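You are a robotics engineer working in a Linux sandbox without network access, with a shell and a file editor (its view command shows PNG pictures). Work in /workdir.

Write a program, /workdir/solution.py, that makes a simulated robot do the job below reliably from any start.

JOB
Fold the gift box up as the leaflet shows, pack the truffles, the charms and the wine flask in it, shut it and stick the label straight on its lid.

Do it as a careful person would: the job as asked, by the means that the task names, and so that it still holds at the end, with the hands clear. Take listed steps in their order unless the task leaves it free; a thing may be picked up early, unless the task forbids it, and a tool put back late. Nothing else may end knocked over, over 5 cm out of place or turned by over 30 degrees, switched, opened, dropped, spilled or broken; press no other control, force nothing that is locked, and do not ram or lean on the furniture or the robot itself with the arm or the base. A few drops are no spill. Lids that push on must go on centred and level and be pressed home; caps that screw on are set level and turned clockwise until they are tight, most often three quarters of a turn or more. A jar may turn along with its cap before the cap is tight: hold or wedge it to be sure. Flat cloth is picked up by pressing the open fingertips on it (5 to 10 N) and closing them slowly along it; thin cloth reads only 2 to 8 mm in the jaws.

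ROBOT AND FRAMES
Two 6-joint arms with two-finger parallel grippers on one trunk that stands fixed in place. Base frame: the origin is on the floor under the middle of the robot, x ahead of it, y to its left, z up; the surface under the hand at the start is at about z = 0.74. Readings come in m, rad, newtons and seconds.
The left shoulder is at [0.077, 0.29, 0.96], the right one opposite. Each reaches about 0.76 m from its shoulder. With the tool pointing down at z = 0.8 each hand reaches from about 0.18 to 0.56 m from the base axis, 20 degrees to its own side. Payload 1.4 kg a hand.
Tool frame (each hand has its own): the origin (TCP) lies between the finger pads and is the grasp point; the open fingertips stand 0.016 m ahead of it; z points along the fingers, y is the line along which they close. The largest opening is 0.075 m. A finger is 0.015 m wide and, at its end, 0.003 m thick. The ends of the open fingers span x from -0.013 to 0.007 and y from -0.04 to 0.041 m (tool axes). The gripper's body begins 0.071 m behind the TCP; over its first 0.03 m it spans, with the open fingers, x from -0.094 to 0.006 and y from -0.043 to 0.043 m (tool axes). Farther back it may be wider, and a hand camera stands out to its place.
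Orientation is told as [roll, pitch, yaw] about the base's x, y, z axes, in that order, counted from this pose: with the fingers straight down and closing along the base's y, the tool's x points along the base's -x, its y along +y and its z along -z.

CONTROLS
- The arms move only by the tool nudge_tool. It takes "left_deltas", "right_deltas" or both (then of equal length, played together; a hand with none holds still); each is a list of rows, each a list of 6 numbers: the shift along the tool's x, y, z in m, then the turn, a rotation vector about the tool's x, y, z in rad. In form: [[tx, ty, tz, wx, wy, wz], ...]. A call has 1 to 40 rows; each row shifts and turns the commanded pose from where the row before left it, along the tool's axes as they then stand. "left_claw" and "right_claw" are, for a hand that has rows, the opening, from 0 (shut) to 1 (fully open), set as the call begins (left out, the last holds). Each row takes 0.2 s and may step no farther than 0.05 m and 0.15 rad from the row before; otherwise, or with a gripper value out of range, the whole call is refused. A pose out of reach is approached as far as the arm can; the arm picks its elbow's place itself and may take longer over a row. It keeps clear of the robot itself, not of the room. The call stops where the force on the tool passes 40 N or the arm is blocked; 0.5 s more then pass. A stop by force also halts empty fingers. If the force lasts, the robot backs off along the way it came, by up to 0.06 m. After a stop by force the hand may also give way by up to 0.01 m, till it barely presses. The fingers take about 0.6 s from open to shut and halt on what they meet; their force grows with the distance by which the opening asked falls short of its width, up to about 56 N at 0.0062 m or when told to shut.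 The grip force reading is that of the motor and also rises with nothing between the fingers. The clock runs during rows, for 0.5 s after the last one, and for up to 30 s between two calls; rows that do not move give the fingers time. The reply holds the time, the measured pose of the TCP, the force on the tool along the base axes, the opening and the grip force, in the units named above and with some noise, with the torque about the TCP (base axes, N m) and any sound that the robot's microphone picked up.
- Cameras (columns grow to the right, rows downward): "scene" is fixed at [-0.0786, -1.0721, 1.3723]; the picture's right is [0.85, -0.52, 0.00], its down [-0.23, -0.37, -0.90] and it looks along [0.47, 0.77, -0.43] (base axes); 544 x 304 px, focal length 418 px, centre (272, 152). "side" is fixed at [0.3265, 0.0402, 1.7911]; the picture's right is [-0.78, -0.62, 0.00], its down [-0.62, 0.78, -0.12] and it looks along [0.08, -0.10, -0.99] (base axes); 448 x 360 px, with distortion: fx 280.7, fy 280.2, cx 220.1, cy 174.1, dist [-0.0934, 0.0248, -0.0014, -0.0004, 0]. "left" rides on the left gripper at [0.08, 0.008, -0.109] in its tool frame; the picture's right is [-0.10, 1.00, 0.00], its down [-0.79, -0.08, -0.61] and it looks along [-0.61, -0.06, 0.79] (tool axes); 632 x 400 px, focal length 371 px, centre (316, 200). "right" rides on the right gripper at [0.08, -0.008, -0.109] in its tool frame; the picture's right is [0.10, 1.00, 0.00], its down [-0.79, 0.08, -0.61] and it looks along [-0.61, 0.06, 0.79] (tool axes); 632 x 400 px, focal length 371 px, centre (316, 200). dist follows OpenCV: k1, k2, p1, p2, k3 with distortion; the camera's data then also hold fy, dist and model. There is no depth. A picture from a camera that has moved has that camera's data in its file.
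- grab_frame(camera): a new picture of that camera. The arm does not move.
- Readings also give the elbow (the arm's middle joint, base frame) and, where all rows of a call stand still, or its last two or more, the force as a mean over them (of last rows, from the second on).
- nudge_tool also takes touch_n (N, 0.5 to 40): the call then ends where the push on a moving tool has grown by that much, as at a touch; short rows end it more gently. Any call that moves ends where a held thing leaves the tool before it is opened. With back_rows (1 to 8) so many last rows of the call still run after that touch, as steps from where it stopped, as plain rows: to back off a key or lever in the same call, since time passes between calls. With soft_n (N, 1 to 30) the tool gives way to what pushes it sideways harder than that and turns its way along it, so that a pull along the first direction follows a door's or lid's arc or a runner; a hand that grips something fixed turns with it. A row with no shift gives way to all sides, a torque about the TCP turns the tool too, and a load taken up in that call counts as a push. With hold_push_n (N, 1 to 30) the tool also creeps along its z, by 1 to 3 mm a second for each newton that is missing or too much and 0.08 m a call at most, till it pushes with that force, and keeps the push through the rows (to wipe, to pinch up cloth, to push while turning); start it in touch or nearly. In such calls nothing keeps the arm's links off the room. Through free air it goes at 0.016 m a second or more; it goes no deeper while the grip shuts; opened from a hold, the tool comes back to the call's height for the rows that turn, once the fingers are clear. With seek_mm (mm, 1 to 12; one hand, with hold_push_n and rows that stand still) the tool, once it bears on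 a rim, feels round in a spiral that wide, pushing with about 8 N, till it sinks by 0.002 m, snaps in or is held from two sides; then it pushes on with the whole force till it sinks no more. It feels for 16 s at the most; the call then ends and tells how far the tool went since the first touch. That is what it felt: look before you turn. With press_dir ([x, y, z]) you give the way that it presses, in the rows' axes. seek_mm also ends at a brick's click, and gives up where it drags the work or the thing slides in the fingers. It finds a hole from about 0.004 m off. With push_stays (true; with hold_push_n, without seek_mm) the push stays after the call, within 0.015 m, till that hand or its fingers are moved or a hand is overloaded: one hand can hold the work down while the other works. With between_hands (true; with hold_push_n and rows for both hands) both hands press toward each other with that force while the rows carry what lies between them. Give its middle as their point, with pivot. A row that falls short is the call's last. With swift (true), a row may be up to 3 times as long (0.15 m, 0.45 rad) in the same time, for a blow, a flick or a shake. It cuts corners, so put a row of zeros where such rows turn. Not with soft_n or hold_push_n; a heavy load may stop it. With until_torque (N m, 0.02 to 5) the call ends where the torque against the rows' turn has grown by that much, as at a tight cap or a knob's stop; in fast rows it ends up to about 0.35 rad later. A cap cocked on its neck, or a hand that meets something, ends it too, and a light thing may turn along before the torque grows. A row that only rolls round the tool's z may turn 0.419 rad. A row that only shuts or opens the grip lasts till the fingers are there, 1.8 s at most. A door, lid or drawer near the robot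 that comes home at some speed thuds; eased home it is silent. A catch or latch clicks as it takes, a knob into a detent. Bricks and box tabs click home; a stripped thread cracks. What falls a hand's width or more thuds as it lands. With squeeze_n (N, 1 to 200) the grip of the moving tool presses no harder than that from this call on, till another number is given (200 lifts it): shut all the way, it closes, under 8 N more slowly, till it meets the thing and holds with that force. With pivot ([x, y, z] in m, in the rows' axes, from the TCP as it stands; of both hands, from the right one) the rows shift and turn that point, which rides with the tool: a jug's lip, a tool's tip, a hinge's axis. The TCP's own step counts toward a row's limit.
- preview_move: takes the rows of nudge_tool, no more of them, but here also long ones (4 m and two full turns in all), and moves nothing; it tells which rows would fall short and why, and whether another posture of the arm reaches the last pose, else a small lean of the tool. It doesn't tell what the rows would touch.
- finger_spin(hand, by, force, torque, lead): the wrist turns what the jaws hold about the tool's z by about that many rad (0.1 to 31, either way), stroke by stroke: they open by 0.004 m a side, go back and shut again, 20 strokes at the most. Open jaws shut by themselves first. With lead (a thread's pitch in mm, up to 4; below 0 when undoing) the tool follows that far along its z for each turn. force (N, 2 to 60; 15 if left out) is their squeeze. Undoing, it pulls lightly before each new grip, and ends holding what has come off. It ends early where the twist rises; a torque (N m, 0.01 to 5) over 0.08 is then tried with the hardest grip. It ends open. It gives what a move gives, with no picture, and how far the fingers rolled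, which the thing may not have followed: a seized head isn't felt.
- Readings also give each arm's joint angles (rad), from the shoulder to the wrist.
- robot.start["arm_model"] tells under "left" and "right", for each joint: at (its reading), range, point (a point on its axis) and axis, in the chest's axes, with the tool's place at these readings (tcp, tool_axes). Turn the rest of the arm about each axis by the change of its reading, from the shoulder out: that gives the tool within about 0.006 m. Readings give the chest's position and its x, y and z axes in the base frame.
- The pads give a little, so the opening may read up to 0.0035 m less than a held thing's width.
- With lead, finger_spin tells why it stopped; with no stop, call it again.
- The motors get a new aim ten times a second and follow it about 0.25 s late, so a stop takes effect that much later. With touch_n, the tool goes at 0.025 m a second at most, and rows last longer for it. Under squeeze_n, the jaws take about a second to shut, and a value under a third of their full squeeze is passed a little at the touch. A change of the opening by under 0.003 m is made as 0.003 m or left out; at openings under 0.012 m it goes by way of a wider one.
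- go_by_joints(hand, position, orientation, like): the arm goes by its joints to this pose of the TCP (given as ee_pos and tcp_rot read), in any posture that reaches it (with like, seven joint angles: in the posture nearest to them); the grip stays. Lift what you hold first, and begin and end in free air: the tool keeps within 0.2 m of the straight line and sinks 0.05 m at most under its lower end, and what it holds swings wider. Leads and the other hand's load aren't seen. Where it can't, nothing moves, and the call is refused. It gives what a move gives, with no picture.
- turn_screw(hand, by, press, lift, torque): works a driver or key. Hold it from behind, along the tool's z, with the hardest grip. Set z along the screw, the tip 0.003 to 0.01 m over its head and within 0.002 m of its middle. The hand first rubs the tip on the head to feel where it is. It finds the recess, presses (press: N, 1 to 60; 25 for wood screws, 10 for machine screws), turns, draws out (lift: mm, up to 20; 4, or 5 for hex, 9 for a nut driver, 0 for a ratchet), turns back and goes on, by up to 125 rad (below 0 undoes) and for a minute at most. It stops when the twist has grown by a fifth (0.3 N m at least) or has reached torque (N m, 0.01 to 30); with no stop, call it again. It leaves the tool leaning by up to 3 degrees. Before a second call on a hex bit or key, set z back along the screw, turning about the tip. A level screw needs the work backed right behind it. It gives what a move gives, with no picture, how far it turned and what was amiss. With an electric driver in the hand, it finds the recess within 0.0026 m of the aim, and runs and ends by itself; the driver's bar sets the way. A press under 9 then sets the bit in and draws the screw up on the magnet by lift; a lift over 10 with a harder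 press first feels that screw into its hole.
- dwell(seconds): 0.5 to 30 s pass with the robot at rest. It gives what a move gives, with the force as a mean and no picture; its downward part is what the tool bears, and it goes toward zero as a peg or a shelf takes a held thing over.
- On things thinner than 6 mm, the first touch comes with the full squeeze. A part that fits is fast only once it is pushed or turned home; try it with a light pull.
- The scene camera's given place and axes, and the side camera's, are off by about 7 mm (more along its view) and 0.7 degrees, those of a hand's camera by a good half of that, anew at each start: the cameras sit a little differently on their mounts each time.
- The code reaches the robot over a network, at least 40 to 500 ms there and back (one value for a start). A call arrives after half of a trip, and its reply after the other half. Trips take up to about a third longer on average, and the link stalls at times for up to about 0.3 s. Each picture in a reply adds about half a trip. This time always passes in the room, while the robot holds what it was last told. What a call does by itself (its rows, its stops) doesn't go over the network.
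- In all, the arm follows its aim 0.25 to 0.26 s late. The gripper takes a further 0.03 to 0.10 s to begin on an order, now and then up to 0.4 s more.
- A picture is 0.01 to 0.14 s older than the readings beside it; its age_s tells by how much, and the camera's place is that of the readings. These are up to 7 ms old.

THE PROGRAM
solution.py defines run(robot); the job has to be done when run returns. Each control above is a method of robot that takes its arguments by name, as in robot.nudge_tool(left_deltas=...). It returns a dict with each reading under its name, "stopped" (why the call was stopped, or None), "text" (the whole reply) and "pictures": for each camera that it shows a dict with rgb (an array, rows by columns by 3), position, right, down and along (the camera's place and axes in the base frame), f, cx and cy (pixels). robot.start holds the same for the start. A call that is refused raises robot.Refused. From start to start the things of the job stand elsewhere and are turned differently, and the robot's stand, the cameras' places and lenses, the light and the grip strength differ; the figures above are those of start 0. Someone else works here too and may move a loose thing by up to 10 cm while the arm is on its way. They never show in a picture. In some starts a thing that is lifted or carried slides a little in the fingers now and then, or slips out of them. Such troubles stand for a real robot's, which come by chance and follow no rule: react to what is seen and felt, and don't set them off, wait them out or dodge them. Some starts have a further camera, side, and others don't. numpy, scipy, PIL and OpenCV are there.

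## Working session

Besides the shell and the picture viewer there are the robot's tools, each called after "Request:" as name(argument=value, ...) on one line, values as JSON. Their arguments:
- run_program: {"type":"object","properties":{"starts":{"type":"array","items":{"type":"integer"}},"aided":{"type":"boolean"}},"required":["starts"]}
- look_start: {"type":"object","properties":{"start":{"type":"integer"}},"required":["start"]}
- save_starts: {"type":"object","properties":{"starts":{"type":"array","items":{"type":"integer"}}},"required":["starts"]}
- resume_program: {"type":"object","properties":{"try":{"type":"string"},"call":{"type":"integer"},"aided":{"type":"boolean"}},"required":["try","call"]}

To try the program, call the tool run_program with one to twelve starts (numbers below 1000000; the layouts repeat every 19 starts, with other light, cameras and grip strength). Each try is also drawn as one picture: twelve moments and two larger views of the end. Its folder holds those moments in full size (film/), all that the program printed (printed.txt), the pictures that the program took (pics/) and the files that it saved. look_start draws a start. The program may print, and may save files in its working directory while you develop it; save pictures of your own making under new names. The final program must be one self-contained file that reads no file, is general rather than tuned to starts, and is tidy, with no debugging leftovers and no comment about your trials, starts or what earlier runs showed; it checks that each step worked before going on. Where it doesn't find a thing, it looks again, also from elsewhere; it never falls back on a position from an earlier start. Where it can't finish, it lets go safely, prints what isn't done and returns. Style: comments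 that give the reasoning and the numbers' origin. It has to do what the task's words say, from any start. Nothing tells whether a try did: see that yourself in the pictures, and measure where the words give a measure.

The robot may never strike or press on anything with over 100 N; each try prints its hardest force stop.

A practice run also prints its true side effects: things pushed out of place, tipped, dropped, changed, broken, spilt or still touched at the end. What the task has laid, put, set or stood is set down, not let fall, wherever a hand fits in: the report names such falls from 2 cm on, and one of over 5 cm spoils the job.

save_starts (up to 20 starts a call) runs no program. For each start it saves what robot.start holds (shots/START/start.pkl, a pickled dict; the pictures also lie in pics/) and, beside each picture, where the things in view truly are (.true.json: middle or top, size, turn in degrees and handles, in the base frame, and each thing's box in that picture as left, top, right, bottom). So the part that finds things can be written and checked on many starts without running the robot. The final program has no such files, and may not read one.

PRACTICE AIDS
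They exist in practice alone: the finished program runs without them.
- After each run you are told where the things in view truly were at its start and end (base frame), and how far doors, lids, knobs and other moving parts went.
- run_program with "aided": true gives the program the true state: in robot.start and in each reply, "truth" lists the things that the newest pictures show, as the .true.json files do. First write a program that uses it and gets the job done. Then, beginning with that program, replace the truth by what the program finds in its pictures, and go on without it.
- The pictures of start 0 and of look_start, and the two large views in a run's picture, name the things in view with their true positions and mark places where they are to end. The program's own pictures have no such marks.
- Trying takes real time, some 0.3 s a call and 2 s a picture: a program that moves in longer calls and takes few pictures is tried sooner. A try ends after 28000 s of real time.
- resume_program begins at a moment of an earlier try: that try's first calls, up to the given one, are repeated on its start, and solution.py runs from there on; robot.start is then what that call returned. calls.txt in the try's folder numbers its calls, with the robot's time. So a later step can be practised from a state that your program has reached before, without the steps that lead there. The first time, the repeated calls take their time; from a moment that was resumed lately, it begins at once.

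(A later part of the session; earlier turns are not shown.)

```bash
cd /workdir && ls && wc -l src/* && cat tools/mk.sh
```

```text
__pycache__
dev
old
pics
runs
shots
solution.py
src
start0
tools
v
  173 src/a_geom.py
  200 src/b_arm.py
  346 src/c_vision.py
  238 src/d_worker.py
  404 src/e_fold.py
  261 src/f_pack.py
   43 src/x_dev.py
 1665 total
#!/bin/sh
# mk.sh experiment.py  -> solution.py
cd /workdir; cat src/[a-w]_*.py src/x_dev.py "$@" > solution.py; python3 -m py_compile solution.py
```

```bash
cd /workdir && cat src/a_geom.py src/b_arm.py
```

```text
import copy
import itertools
import re

import cv2
import numpy as np
from scipy.ndimage import map_coordinates
from scipy.optimize import least_squares
from scipy.spatial.transform import Rotation

# Lengths are in mm and angles in degrees, unless a name says otherwise.
# The "box frame" has its origin under the middle of the box's floor, X toward
# the lid (away from the robot), Y to the left and Z up from the table.
LEFT, RIGHT = 1, -1
NAME = {LEFT: "left", RIGHT: "right"}
TABLE_Z = 740.0
FINGERS_DOWN = np.diag([-1.0, 1.0, -1.0])
TIP = np.array([0.0, 0.0, 16.0])        # end of the shut fingers, tool frame
OPENING = 75.0


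# ---------------------------------------------------------------- rigid motions

def expm(rotvec):
    return cv2.Rodrigues(np.asarray(rotvec, float))[0]


def logm(R):
    return Rotation.from_matrix(R).as_rotvec()


def pose(R=None, p=(0, 0, 0)):
    T = np.eye(4)
    if R is not None:
        T[:3, :3] = R
    T[:3, 3] = p
    return T


def inv(T):
    return pose(T[:3, :3].T, -T[:3, :3].T @ T[:3, 3])


def apply(T, points):
    return np.asarray(points, float) @ T[:3, :3].T + T[:3, 3]


def turn_z(angle):
    return expm([0, 0, np.radians(angle)])


def planar(x, y, yaw, z=TABLE_Z):
    return pose(turn_z(yaw), (x, y, z))


def yaw_of(T):
    return np.degrees(np.arctan2(T[1, 0], T[0, 0]))


def about(point, rotvec_deg):
    """A turn about an axis through `point`."""
    R = expm(np.radians(rotvec_deg))
    return pose(R, point - R @ np.asarray(point, float))


def corners(xs, ys, zs):
    return np.array(list(itertools.product(xs, ys, zs)), float)


def cosd(a):
    return np.cos(np.radians(a))


def sind(a):
    return np.sin(np.radians(a))


def attitude(yaw, lean_x=0.0, lean_y=0.0):
    """Fingers down and turned by yaw; then the wrist leans toward +X and +Y."""
    return expm(np.radians([-lean_y, lean_x, 0])) @ turn_z(yaw) @ FINGERS_DOWN


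class Chain:
    """One arm's kinematics, from the model that the robot gives at the start."""
    JOINTS = [0, 1, 3, 4, 5, 6]         # the third of the seven readings is a dummy

    def __init__(self, model, chest):
        self.at = np.array(model["at"])[self.JOINTS]
        self.range = np.array(model["range"])[self.JOINTS]
        self.points = apply(chest, 1e3 * np.array(model["point"])[self.JOINTS])
        axes = np.array(model["axis"])[self.JOINTS] @ chest[:3, :3].T
        self.axes = axes / np.linalg.norm(axes, axis=1)[:, None]
        R = Rotation.from_matrix(np.array(model["tool_axes"]).T).as_matrix()
        self.tool = chest @ pose(R, 1e3 * np.array(model["tcp"]))

    def forward(self, q):
        """The tool's pose, the Jacobian and a point on each joint's axis."""
        T, axes, points = np.eye(4), [], []
        for axis, point, angle in zip(self.axes, self.points, q - self.at):
            axes.append(T[:3, :3] @ axis)
            points.append(apply(T, point))
            R = expm(axis * angle)
            T = T @ pose(R, point - R @ point)
        T, axes, points = T @ self.tool, np.array(axes), np.array(points)
        return T, np.vstack([np.cross(axes, T[:3, 3] - points).T, axes.T]), points

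    def inverse(self, goal, q):
        """Joint angles for a pose, searched from q, and what is left over in mm."""
        scale = np.array([1, 1, 1, 300, 300, 300.0])
        for _ in range(40):
            T, J, _ = self.forward(q)
            e = scale * np.r_[goal[:3, 3] - T[:3, 3], logm(goal[:3, :3] @ T[:3, :3].T)]
            if np.abs(e).max() < 0.01:
                break
            J = J * scale[:, None]
            step = np.linalg.solve(J.T @ J + 10 * np.eye(6), J.T @ e)
            q = np.clip(q + step * min(1, 0.4 / np.abs(step).max()), *self.range.T)
        return q, np.linalg.norm(e)


# ---------------------------------------------------------------- the box blank

def _both(half):
    return half + [(x, -y) for x, y in half[::-1]]


def _make_panels():
    """name: (parent, point on the crease, axis that folds it up, flat outline)."""
    panels = {
        "floor": (None, None, None, _both([(-56.5, 93.4), (56.5, 93.4)])),
        "front": ("floor", (-56.5, 0), (0, 1), _both([(-127.5, 90), (-56.5, 90)])),
        "back": ("floor", (56.5, 0), (0, -1), _both([(56.5, 90), (127.5, 90)])),
        "lid": ("back", (127.5, 0), (0, -1), _both([(127.5, 82), (237, 82)])),
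        "tuck": ("lid", (237, 0), (0, -1),
                 _both([(237, 77), (278, 77), (289, 74), (297, 66), (300, 55)])),
    }
    ear = [(60, 90), (60, 140.8), (110, 140.8), (123.3, 117), (125.5, 90)]
    wing = [(129, 82), (131, 92), (135.5, 103), (142.7, 113.5), (152, 124), (163, 134),
            (175.5, 143), (208, 143), (230, 82)]
    for s in (LEFT, RIGHT):
        for name, parent, y, outline in (
                ("front ear", "front", 90, [(-x, y) for x, y in ear]),
                ("back ear", "back", 90, ear),
                ("wing", "lid", 82, wing),
                ("outer", "floor", 93.4, [(-58.4, 93.4), (-58.4, 164.4), (58.4, 164.4), (58.4, 93.4)]),
                ("top", ("outer", s), 164.4, [(-54.6, 164.4), (-54.6, 171.2), (54.6, 171.2), (54.6, 164.4)]),
                ("inner", ("top", s), 171.2,
                 [(-54.6, 171.2), (-51, 239.5), (51, 239.5), (54.6, 171.2)])):
            panels[name, s] = (parent, (0, s * y), (s, 0), [(u, s * v) for u, v in outline])
    return panels


PANELS = _make_panels()
CARD = (0.7, 1.3)                       # heights between which the flat card shows red


def panel_poses(angles, panels=PANELS):
    """For each panel, the motion from its flat place to its folded one."""
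    poses = {}
    for name, (parent, point, axis, _) in panels.items():
        if parent is None:
            poses[name] = np.eye(4)
            continue
        turn = angles.get(name, 0.0) * np.array([*axis, 0.0])
        poses[name] = poses[parent] @ about((*point, 1.0), turn)
    return poses


def lowest(R, width=0.0):
    """The corner of the fingertips (11 mm wide, 3 mm thick) that touches down first."""
    tips = corners((-6, 5.5), (-width / 2 - 2.5, width / 2 + 2.5), [16])
    heights = tips @ R[2]
    return tips[heights < heights.min() + 0.3].mean(0)


# ---------------------------------------------------------------- moving the arms

# Joint stiffness in N mm/rad: the motors' gains (from the lag of the readings
# under load), less a quarter for the links' own flex.
STIFFNESS = 0.75e3 * np.array([300, 330, 400, 17, 14, 10.0])

SHELF = corners((-120, 120), (-420, 420), (790, 870))     # the arms stand on it
SHELF_GAP = 50.0                        # the robot refuses to bring a hand nearer to it


def hand_hulls(width):
    """Convex pieces that cover a gripper, in its tool frame; the fingers come first."""
    # Sections of a finger: z, x of its sloping side, thickness.
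    sections = ((16, -6, 3), (0, -19, 6), (-21, -37, 17), (-41, -63, 25), (-55, -92, 26))
    fingers = [np.array([(x, g * (width / 2 + y), z) for z, slope, thick in sections[k:k + 2]
                         for x, y in ((slope, 0), (slope, 0.7 * thick), (6, 0), (6, thick))], float)
               for g in (-1, 1) for k in range(len(sections) - 1)]
    return fingers + [corners((-95, 5), (-55, 55), (-57, -101)),        # racks and body
                      corners((-76, -12), (-32, 32), (-100, -230)),     # wrist motors
                      corners((-20, 98), (-26, 26), (-90, -130))]       # camera on its arm


class Trouble(Exception):
    """A step did not go as it should."""


class Way:
    """A waypoint: the tool's point `point` is at p, and exerts `force` (N) there.

    `step` is the travel per row of 0.2 s on the way to it, `rest` the rows spent there.
    """

    def __init__(self, R, p, point=TIP, force=(0, 0, 0), step=40.0, rest=0):
        self.R, self.p = R, np.array(p, float)
        self.point, self.force = np.array(point, float), np.array(force, float)
        self.step, self.rest = step, rest

    def pose(self):
        return pose(self.R, self.p - self.R @ self.point)

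    def within(self, frame):
        R = frame[:3, :3]
        return Way(R @ self.R, apply(frame, self.p), self.point, R @ self.force,
                   self.step, self.rest)

    def but(self, by=(0, 0, 0), back=0.0, **changes):
        """The same waypoint, shifted, or drawn back along the fingers."""
        way = Way(self.R, self.p + by - back * self.R[:, 2], self.point, self.force, self.step)
        for name, value in changes.items():
            setattr(way, name, np.array(value, float) if name == "force" else value)
        return way

    def rows_from(self, last):
        travel = np.linalg.norm(self.p - apply(last.pose(), self.point))
        turn = np.linalg.norm(logm(last.R.T @ self.R))
        load = np.linalg.norm(self.force - last.force)
        return max(1, int(np.ceil(max(travel / self.step, turn / 0.125, load / 8) - 1e-6)))

    def blend(self, last, t):
        start = apply(last.pose(), self.point)
        return Way(last.R @ expm(t * logm(last.R.T @ self.R)), start + t * (self.p - start),
                   self.point, last.force + t * (self.force - last.force))


class Arm:
    """One arm: what it was told, what it reads and where it truly is."""

    def __init__(self, side, reply):
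        self.side, self.name = side, NAME[side]
        chest = pose(np.array(reply["chest axes"]).T, 1e3 * np.array(reply["chest position"]))
        self.chain = Chain(reply["arm_model"][self.name], chest)
        self.offsets = np.zeros(6)      # true joint angles less the readings
        self.shift = np.zeros(3)        # what is left over near the present work
        self.mount = None               # the hand camera's pose in the tool frame
        self.update(reply)
        self.rebase(self.read)

    def update(self, reply):
        R = Rotation.from_euler("xyz", reply[self.name + "_tcp_rot"]).as_matrix()
        self.read = pose(R @ FINGERS_DOWN, 1e3 * np.array(reply[self.name + "_ee_pos"]))
        self.q = np.array(reply[self.name + "_joint angles"])[Chain.JOINTS]
        self.width = 1e3 * reply[self.name + "_width"]
        self.felt = np.array(reply[self.name + "_force"])

    def rebase(self, told):
        """Plans on from where the tool is; the robot counts its next rows from `told`."""
        self.told, self.q_told = told, self.q + self.offsets
        T = self.true()
        self.way = Way(T[:3, :3], apply(T, TIP))

    def true(self):
        T = self.chain.forward(self.q + self.offsets)[0]
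        return pose(None, self.shift) @ T @ inv(self.chain.forward(self.q)[0]) @ self.read

    def correct(self, by):
        """The tool has been found to lie `by` from where it was thought to be."""
        self.shift = self.shift + by
        self.way = self.way.but(by)

    def reaches(self, ways, frame, margin=4.0):
        """Whether the waypoints can be had clear of the shelf, with some degrees to spare."""
        q, (low, high) = self.chain.at, self.chain.range.T
        for way in ways:
            q, miss = self.chain.inverse(frame @ way.pose(), q)
            both = np.array([q, q - self.offsets])
            hand = apply(self.chain.forward(both[1])[0], np.vstack(hand_hulls(40)))
            outside = np.maximum(np.maximum(SHELF.min(0) - hand, hand - SHELF.max(0)), 0)
            if (miss > 0.5 or np.degrees(np.minimum(both - low, high - both).min()) < margin
                    or np.linalg.norm(outside, axis=1).min() < SHELF_GAP):
                return False
        return True

    def command(self, way):
        """The pose to ask for: the soft joints must be aimed past a point to push on it."""
        q, _ = self.chain.inverse(pose(None, -self.shift) @ way.pose(), self.q_told)
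        self.q_told = q
        wrench = np.r_[way.force, np.cross(way.R @ way.point, way.force)]
        q = q + self.chain.forward(q)[1].T @ wrench / STIFFNESS
        return self.chain.forward(q - self.offsets)[0]


class Rig:
    """Plays lists of waypoints on one arm or both."""

    def __init__(self, robot):
        self.robot = robot
        self.arm = {s: Arm(s, robot.start) for s in NAME}
        self.clicks = 0

    def call(self, tool, **arguments):
        reply = getattr(self.robot, tool)(**arguments)
        for arm in self.arm.values():
            arm.update(reply)
        for line in reply["text"].splitlines():
            self.clicks += line.count("click") if line.startswith("heard") else 0
        return reply

    def play(self, paths, opening=None, **options):
        """Moves through paths = {side: [Way, ...]}, given in the base frame.

        Two paths run in step, waypoint by waypoint. `opening` = {side: mm} is set first.
        Gives why the move ended early, or None.
        """
        poses = {s: [] for s in paths}
        for k in range(max(map(len, paths.values()))):
            ways = {s: path[min(k, len(path) - 1)] for s, path in paths.items()}
            n = max(way.rows_from(self.arm[s].way) for s, way in ways.items())
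            rest = max(path[k].rest for path in paths.values() if k < len(path))
            for s, way in ways.items():
                arm = self.arm[s]
                poses[s] += [arm.command(way.blend(arm.way, (i + 1) / n)) for i in range(n)]
                poses[s] += [poses[s][-1]] * rest
                arm.way = way
        for s, width in (opening or {}).items():
            options[NAME[s] + "_claw"] = float(np.clip(width / OPENING, 0, 1))
        return self._send(poses, options)

    def _send(self, poses, options):
        """Sends the poses in calls of at most 40 rows."""
        restarts = 0
        while any(poses.values()):
            poses = self._split({s: [self.arm[s].told] + p for s, p in poses.items()})
            deltas = {NAME[s] + "_deltas": self._rows([self.arm[s].told] + p[:40])
                      for s, p in poses.items()}
            reply = self.call("nudge_tool", **deltas, **options)
            why, sent = reply["stopped"], 40
            short = re.findall(r"(left|right) hand out of reach", reply["text"])
            for s, p in poses.items():
                self.arm[s].told = self.arm[s].read if why or NAME[s] in short else p[:40][-1]
            if "held thing left" in str(why) and restarts < 4:
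                # Card that gives in the jaws is reported so too; the steps check their grips.
                row = re.search(r"stopped in row (\d+)", reply["text"])
                sent, restarts = int(row.group(1)) - 1 if row else 0, restarts + 1
            elif why or short:
                for s in poses:
                    self.arm[s].rebase(self.arm[s].told)
                return why or "a pose is out of reach"
            poses = {s: p[sent:] for s, p in poses.items()}
        return None

    @staticmethod
    def _split(poses):
        """The poses after the first, with more put in where a step is too long for a row."""
        out = {s: [] for s in poses}
        for k in range(1, len(next(iter(poses.values())))):
            steps = {s: inv(p[k - 1]) @ p[k] for s, p in poses.items()}
            n = max(1 + int(max(np.linalg.norm(d[:3, 3]) / 49,
                                np.linalg.norm(logm(d[:3, :3])) / 0.148))
                    for d in steps.values())
            for s, d in steps.items():
                out[s] += [poses[s][k - 1] @ pose(expm(logm(d[:3, :3]) * t), d[:3, 3] * t)
                           for t in np.arange(1, n + 1) / n]
        return out

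    @staticmethod
    def _rows(poses):
        steps = [inv(a) @ b for a, b in zip(poses, poses[1:])]
        return [[*map(float, d[:3, 3] / 1e3), *map(float, logm(d[:3, :3]))] for d in steps]
```

```bash
cd /workdir && cat src/c_vision.py
```

```text
# ---------------------------------------------------------------- seeing

# Each colour test is about 1 higher on its thing than on what lies around it. They use
# ratios, of the channels or of neighbouring pixels, so shade and exposure matter little.

def red_card(r, g, b):
    """The card gives 0.24 here, wood 0.03; the last term leaves out the mauve walls."""
    red = (r + b - 2 * g - 2 * np.maximum(b - g - 0.15 * (r - g), 0)) / (r + g + b + 30)
    return np.clip(red / 0.24, 0, 1)


def grey(r, g, b):
    """The feeder and the tray give about 0, wood -0.12."""
    return np.clip((b - r) / (r + g + b + 30), -0.14, 0.03) / 0.12


def teal(r, g, b):
    return np.clip((g + b - 2 * r) / (r + g + b + 30) / 0.2, 0, 1)


def dark(r, g, b):
    return -np.log(np.maximum(np.maximum(r, g), b) + 20)


def amber(r, g, b):
    """The wine and the gilt neck give 0.2, wood 0.07 at the most."""
    return np.clip((g - b) / (r + g + b + 30), 0.04, 0.18) / 0.14


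def white(r, g, b):
    """Steep, since in sunlight the feeder's top is nearly as bright as the label."""
    return 2.5 * np.log(np.minimum(np.minimum(r, g), b) + 20)


def robot_hulls(arm):
    """Convex pieces that cover an arm and its hand, in the base frame."""
    hand = [apply(arm.true(), hull) for hull in hand_hulls(arm.width)]
    joints = arm.chain.forward(arm.q + arm.offsets)[2]
    joints = [joints[0] * (1, 1, 0) + (0, 0, 870), *joints[1:5], hand[-2].mean(0)]
    cube = corners(*[(-42, 42)] * 3)
    return hand + [np.vstack([a + cube, b + cube]) for a, b in zip(joints, joints[1:])]


def camera_pose(picture):
    R = np.array([picture["right"], picture["down"], picture["along"]]).T
    return pose(Rotation.from_matrix(R).as_matrix(), 1e3 * np.array(picture["position"]))


class View:
    """A picture and its camera's pose T, which may be off by `doubt` (mm, degrees).

    `pivot` is the point about which the two doubts are independent.
    """

    def __init__(self, picture, T, pivot, doubt):
        rgb = np.asarray(picture["rgb"])
        self.f = np.array([picture["f"], picture.get("fy", picture["f"])], float)
        self.centre = np.array([picture["cx"], picture["cy"]]) - 0.5
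        if picture.get("dist") is not None:
            K = np.array([[self.f[0], 0, self.centre[0]], [0, self.f[1], self.centre[1]], [0, 0, 1]])
            rgb = cv2.undistort(rgb, K, np.array(picture["dist"], float))
        self.rgb = cv2.GaussianBlur(rgb.astype(np.float32), (0, 0), 0.7)
        self.T, self.pivot, self.doubt = T, np.array(pivot, float), doubt
        self.hidden = np.zeros(rgb.shape[:2], np.uint8)
        self._tested = {}

    def test(self, colour):
        """The picture under a colour test, NaN where something stands in the way."""
        if colour not in self._tested:
            values = colour(*np.moveaxis(self.rgb, 2, 0))
            self._tested[colour] = np.where(self.hidden > 0, np.nan, values)
        return self._tested[colour]

    def pixels(self, local):
        return local[..., :2] / np.maximum(local[..., 2:], 1e-3) * self.f + self.centre

    def project(self, points):
        return self.pixels(apply(inv(self.T), points))

    def paint(self, mask, points):
        """Fills in the convex hull of the points, cut off just before the lens."""
        local = apply(inv(self.T), points)
        seen, behind = local[local[:, 2] >= 15], local[local[:, 2] < 15]
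        if len(seen):
            a, b = seen[:, None], behind[None]
            cuts = a + (b - a) * (a[..., 2:] - 15) / (a[..., 2:] - b[..., 2:])
            uv = self.pixels(np.vstack([seen, cuts.reshape(-1, 3)]))
            cv2.fillConvexPoly(mask, cv2.convexHull(np.round(8 * uv).astype(np.int32)), 1, shift=3)

    def hide(self, hulls, margin):
        mask = np.zeros_like(self.hidden)
        for hull in hulls:
            self.paint(mask, hull)
        self.hidden |= cv2.dilate(mask, np.ones((2 * margin + 1,) * 2, np.uint8))


def sample(image, uv, order=1, outside=np.nan):
    return map_coordinates(image, [uv[..., 1], uv[..., 0]], order=order, cval=outside)


class Thing:
    """Something to find by its silhouette: convex panels, a colour test and a pose.

    Each panel is a slab between the two `heights`.
    """

    def __init__(self, panels, colour, heights):
        self.panels, self.colour, self.heights = panels, colour, heights
        self.frame, self.angles = planar(0, 0, 0), {}
        self.outline, self.rim, self.inside = {}, {}, {}
        for name, (_, _, _, outline) in panels.items():
            points = self.outline[name] = np.c_[outline, np.zeros(len(outline))]
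            rim = []
            for a, b in zip(points, np.roll(points, -1, 0)):
                length = np.linalg.norm(b - a)
                along = (b - a) / length
                out = np.cross(along, (0, 0, 1))
                out *= np.sign(out @ (a - points.mean(0)))
                rim += [(a + u * along, along, out) for u in np.arange(2.5, length - 1, 4)]
            self.rim[name] = np.array(rim)
            low, high = points.min(0), points.max(0)
            counts = np.maximum(np.round(np.sqrt((high - low) / 3)), 1)
            grid = corners(*[l + (h - l) * (np.arange(n) + 0.5) / n
                             for l, h, n in zip(low, high, counts)])
            p, _, out = self.rim[name].transpose(1, 0, 2)
            self.inside[name] = grid[(((grid[:, None] - p) * out).sum(2) < 0).all(1)]

    def __copy__(self):
        twin = object.__new__(Thing)
        twin.__dict__.update(self.__dict__, angles=dict(self.angles))
        return twin

    @classmethod
    def block(cls, size, colour, heights):
        x, y = size[0] / 2, size[1] / 2
        return cls({"body": (None, None, None, _both([(-x, y), (x, y)]))}, colour, heights)

    def hulls(self):
        return [apply(self.frame @ T, np.vstack([self.outline[name] + (0, 0, z) for z in self.heights]))
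                for name, T in panel_poses(self.angles, self.panels).items()]

    def cover(self, view):
        mask = np.zeros_like(view.hidden)
        for hull in self.hulls():
            view.paint(mask, hull)
        return mask

    def hangs_on(self, name, crease):
        while name is not None and name != crease:
            name = self.panels[name][0]
        return name is not None

    def silhouette(self, view):
        """Points on it: their panels, places, pixels and outward normals in the picture."""
        names, rims = [], []
        for k, (name, T) in enumerate(panel_poses(self.angles, self.panels).items()):
            T = self.frame @ T
            rim = self.rim[name] @ T[:3, :3].T
            rim[:, 0] += T[:3, 3]
            # Of the slab's two faces, that one bounds the picture whose edge lies farther out.
            eye = view.T[:3, 3] - rim[:, 0]
            far = (eye @ T[:3, 2]) * (eye * rim[:, 2]).sum(1) < 0
            rim[:, 0] += np.where(far, *self.heights[::-1])[:, None] * T[:3, 2]
            names += [k] * len(rim)
            rims.append(rim)
        points, along, out = np.vstack(rims).transpose(1, 0, 2)
        uv = view.project(points)
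        normal = (view.project(points + along) - uv)[:, ::-1] * (1, -1)
        normal /= np.linalg.norm(normal, axis=1, keepdims=True) + 1e-9
        normal *= np.sign(((view.project(points + out) - uv) * normal).sum(1))[:, None]
        # Narrow slits show the card's own colour, so an edge needs some room outside it.
        taken = self.cover(view) | view.hidden
        free = apply(inv(view.T), points)[:, 2] > 40
        for gap in (2, 4, 8):
            free &= sample(taken, uv + gap * normal, 0, 1) == 0
        return np.array(names)[free], points[free], uv[free], normal[free]

    def edges(self, view, reach):
        """For each point of the silhouette, how far out the colour ends, within `reach` px."""
        names, points, uv, normal = self.silhouette(view)
        steps = np.arange(-reach - 2, reach + 2.1)
        profile = sample(view.test(self.colour), uv[:, None] + steps[:, None] * normal[:, None])
        drop = np.nan_to_num(profile[:, :-2] - profile[:, 2:])
        k = 1 + (drop[:, 1:-1] * (1 - 0.5 * np.abs(steps[2:-2]) / reach)).argmax(1)
        before, peak, after = (drop[np.arange(len(k)), k + i] for i in (-1, 0, 1))
        fraction = np.clip(0.5 * (before - after) / np.minimum(before - 2 * peak + after, -1e-6), -1, 1)
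        found = peak > 0.15
        return names, points, normal, steps[1:-1][k] + fraction, found

    def fit(self, views, doubt, creases=None, reaches=(24, 16, 10, 6, 4, 3, 3)):
        """Moves the thing, its creases and the cameras till the silhouettes lie on the edges.

        `doubt` is that of its place and turn, `creases` = {name: doubt}. Gives the share
        of the silhouette that then lies on an edge.
        """
        creases = creases or {}
        sigma = np.array([doubt[0], doubt[0], doubt[1], *creases.values()]
                         + [d for view in views for d in view.doubt for _ in range(3)], float)
        moved = np.zeros(len(sigma))
        for reach in reaches:
            rows, errors, scales = [], [], []
            for k, view in enumerate(views):
                names, points, normal, error, found = self.edges(view, reach)
                J, depth = self._slopes(view, names, points, normal, creases)
                row = np.zeros((len(J), len(sigma)))
                first = 3 + len(creases)
                row[:, :first], row[:, first + 6 * k:first + 6 * k + 6] = J[:, :first], J[:, first:]
                rows.append(row[found])
                errors.append(error[found])
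                # Half a pixel from the picture and 0.7 mm from the outline's measures.
                scales.append(np.hypot(0.5, 0.7 * view.f[0] / depth[found]))
            J, error, scale = np.vstack(rows), np.concatenate(errors), np.concatenate(scales)
            step = np.zeros(len(sigma))
            for _ in range(4):
                # Neighbouring points err alike, so five of them count as one.
                slack = np.maximum(reach / 3, scale)
                weight = 0.2 / slack ** 2 / (1 + ((error - J @ step) / slack) ** 2)
                H = J.T @ (J * weight[:, None]) + np.diag(sigma ** -2.0)
                step = np.linalg.solve(H, J.T @ (weight * error) - moved / sigma ** 2)
            moved += step
            self.frame = pose(None, (*step[:2], 0)) @ self.frame @ pose(turn_z(step[2]))
            for name, turn in zip(creases, step[3:]):
                self.angles[name] = self.angles.get(name, 0.0) + turn
            for view, change in zip(views, step[3 + len(creases):].reshape(-1, 6)):
                view.T = pose(None, change[:3]) @ about(view.pivot, change[3:]) @ view.T
                view.pivot = view.pivot + change[:3]
        self.covariance = np.linalg.inv(H)
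        on_edge = np.concatenate([self.edges(view, 3)[4] for view in views])
        return on_edge.mean() if len(on_edge) >= 12 else 0.0

    def _slopes(self, view, names, points, normal, creases):
        """Pixels by which each point moves outward per mm or degree of each unknown."""
        local = apply(inv(view.T), points)
        slope = normal * view.f / local[:, 2:]
        slope = np.c_[slope, -(slope * local[:, :2]).sum(1) / local[:, 2]] @ view.T[:3, :3].T

        def turning(centre):
            return np.radians(np.cross(points - centre, slope))

        columns = [slope[:, :2], turning(self.frame[:3, 3])[:, 2]]
        poses = panel_poses(self.angles, self.panels)
        for crease in creases:
            parent, point, axis, _ = self.panels[crease]
            T = self.frame @ poses[parent]
            rides = np.array([self.hangs_on(name, crease) for name in self.panels])[names]
            columns.append(rides * (turning(apply(T, (*point, 1))) @ (T[:3, :2] @ axis)))
        return np.column_stack(columns + [-slope, -turning(view.pivot)]), local[:, 2]

    def search(self, views, span, turn, step=10.0, turn_step=6.0):
        """Tries poses all round the present one, and keeps that which stands out best.

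        Gives by how much its colour test exceeds that just outside its silhouette.
        """
        poses = panel_poses(self.angles, self.panels)
        top = (0, 0, self.heights[1])
        inside = np.vstack([apply(poses[name], grid + top) for name, grid in self.inside.items()])
        ring = np.vstack([apply(poses[name], rim[::4, 0] + 1.2 * step * rim[::4, 2] + (0, 0, z))
                          for name, rim in self.rim.items() for z in self.heights])
        probes = []
        for view in views:
            wide = copy.copy(view)      # takes in what may come into view at other poses
            wide.f = view.f / 2
            free = sample(self.cover(wide), wide.project(apply(self.frame, ring)), 0, 1) == 0
            probes.append((view, inside, ring[free]))
        shifts = corners(*[np.arange(-span, span + 1, step)] * 2, [0])[:, None]
        best, start = -np.inf, self.frame
        for yaw in np.arange(-turn, turn + 1, turn_step):
            frame, score = start @ pose(turn_z(yaw)), 0
            for view, *groups in probes:
                means, seen = [], 1.0
                for points in groups:
                    values = sample(view.test(self.colour), view.project(apply(frame, points) + shifts), 0)
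                    count = np.isfinite(values).sum(1)
                    means.append(np.nansum(values, 1) / np.maximum(count, 1))
                    seen = np.minimum(seen, count / max(len(points), 1))
                score = score + (means[0] - means[1]) * np.sqrt(seen) / len(views)
            if score.max() > best:
                best, self.frame = score.max(), pose(None, shifts[score.argmax(), 0]) @ frame
        return best

    def mismatch(self, views):
        """The area, in cm2, that is coloured in the pictures or in the model but not in both."""
        total = 0.0
        for view in views:
            colour, cover = view.test(self.colour), self.cover(view) > 0
            wrong = (cover & (colour < 0.5)) | (~cover & (colour > 0.5))
            depth = np.linalg.norm(self.frame[:3, 3] - view.T[:3, 3])
            total += wrong.sum() * (depth / view.f[0] / 10) ** 2
        return total

    def measure(self, views, crease, angles):
        """Sets a crease to that of the angles which fits best; a tie goes to the present one."""
        expected, costs = self.angles.get(crease, 0.0), []
        for angle in angles:
            self.angles[crease] = angle
            costs.append(self.mismatch(views) + 0.03 * abs(angle - expected))
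        self.angles[crease] = angles[int(np.argmin(costs))]


def finger_apex(view, guess):
    """The top of a fingertip that stands against red card, near the pixel `guess`."""
    x, y = np.round(guess).astype(int) - 30
    patch = view.rgb[y:y + 60, x:x + 60]
    if red_card(*patch[:8].reshape(-1, 3).T).min() < 0.4:
        return None
    patch = cv2.resize(patch[..., 0], None, fx=4, fy=4, interpolation=cv2.INTER_CUBIC)
    dark, bright = np.percentile(patch[-40:], 12), np.median(patch[:40])
    mask = cv2.morphologyEx((patch < (dark + bright) / 2).astype(np.uint8), cv2.MORPH_OPEN,
                            np.ones((7, 7), np.uint8))
    count, labels = cv2.connectedComponents(mask)
    if bright < 1.5 * dark + 10 or count < 2:
        return None
    rows, columns = np.nonzero(labels == 1 + np.bincount(labels[-8:].ravel(), minlength=count)[1:].argmax())
    top = rows.min()
    if not 20 < top < 200:
        return None
    middle = columns[(rows > top + 4) & (rows < top + 12)].mean()
    return np.array([x + (middle + 0.5) / 4, y + top / 4]) - 0.5


def camera_place(view, mount, width):
    """Where a hand camera sits in the tool frame, from the two open fingertips, or None."""
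    half, rays = width / 2 + 1.75, []
    for g in (-1, 1):
        apex = finger_apex(view, view.pixels(apply(inv(mount), (6, g * half, 15.3))))
        if apex is None:
            return None
        rays.append(mount[:3, :3] @ np.r_[(apex - view.centre) / view.f, 1])
    lengths = np.linalg.lstsq(np.c_[-rays[0], rays[1]], (0, 2 * half, 0), rcond=None)[0]
    place = (6, 0, 15.3) - (rays[0] * lengths[0] + rays[1] * lengths[1]) / 2
    return place if np.linalg.norm(place - mount[:3, 3]) < 14 else None


def make_goods():
    """The three goods in the order of packing, as measured; each is long along its Y."""
    # The flask's wine shows at its shoulder and round a white label; its neck is gilt.
    flask = Thing({"body": (None, None, None, [(-23, -50), (23, -50), (23, 24), (-23, 24)]),
                   "neck": (None, None, None, [(-7, 24), (7, 24), (7, 50), (-7, 50)])},
                  amber, (8, 22))
    flask.inside["body"] = np.vstack([corners((-14, 0, 14), (17, 22), [0]),
                                      corners((-21, 21), (-40, -20, 0), [0])])
    return {"truffles": Thing.block((50, 105), dark, (5, 22)),
            "charms": Thing.block((50, 80), teal, (5, 21)),
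            "wine flask": flask}
```

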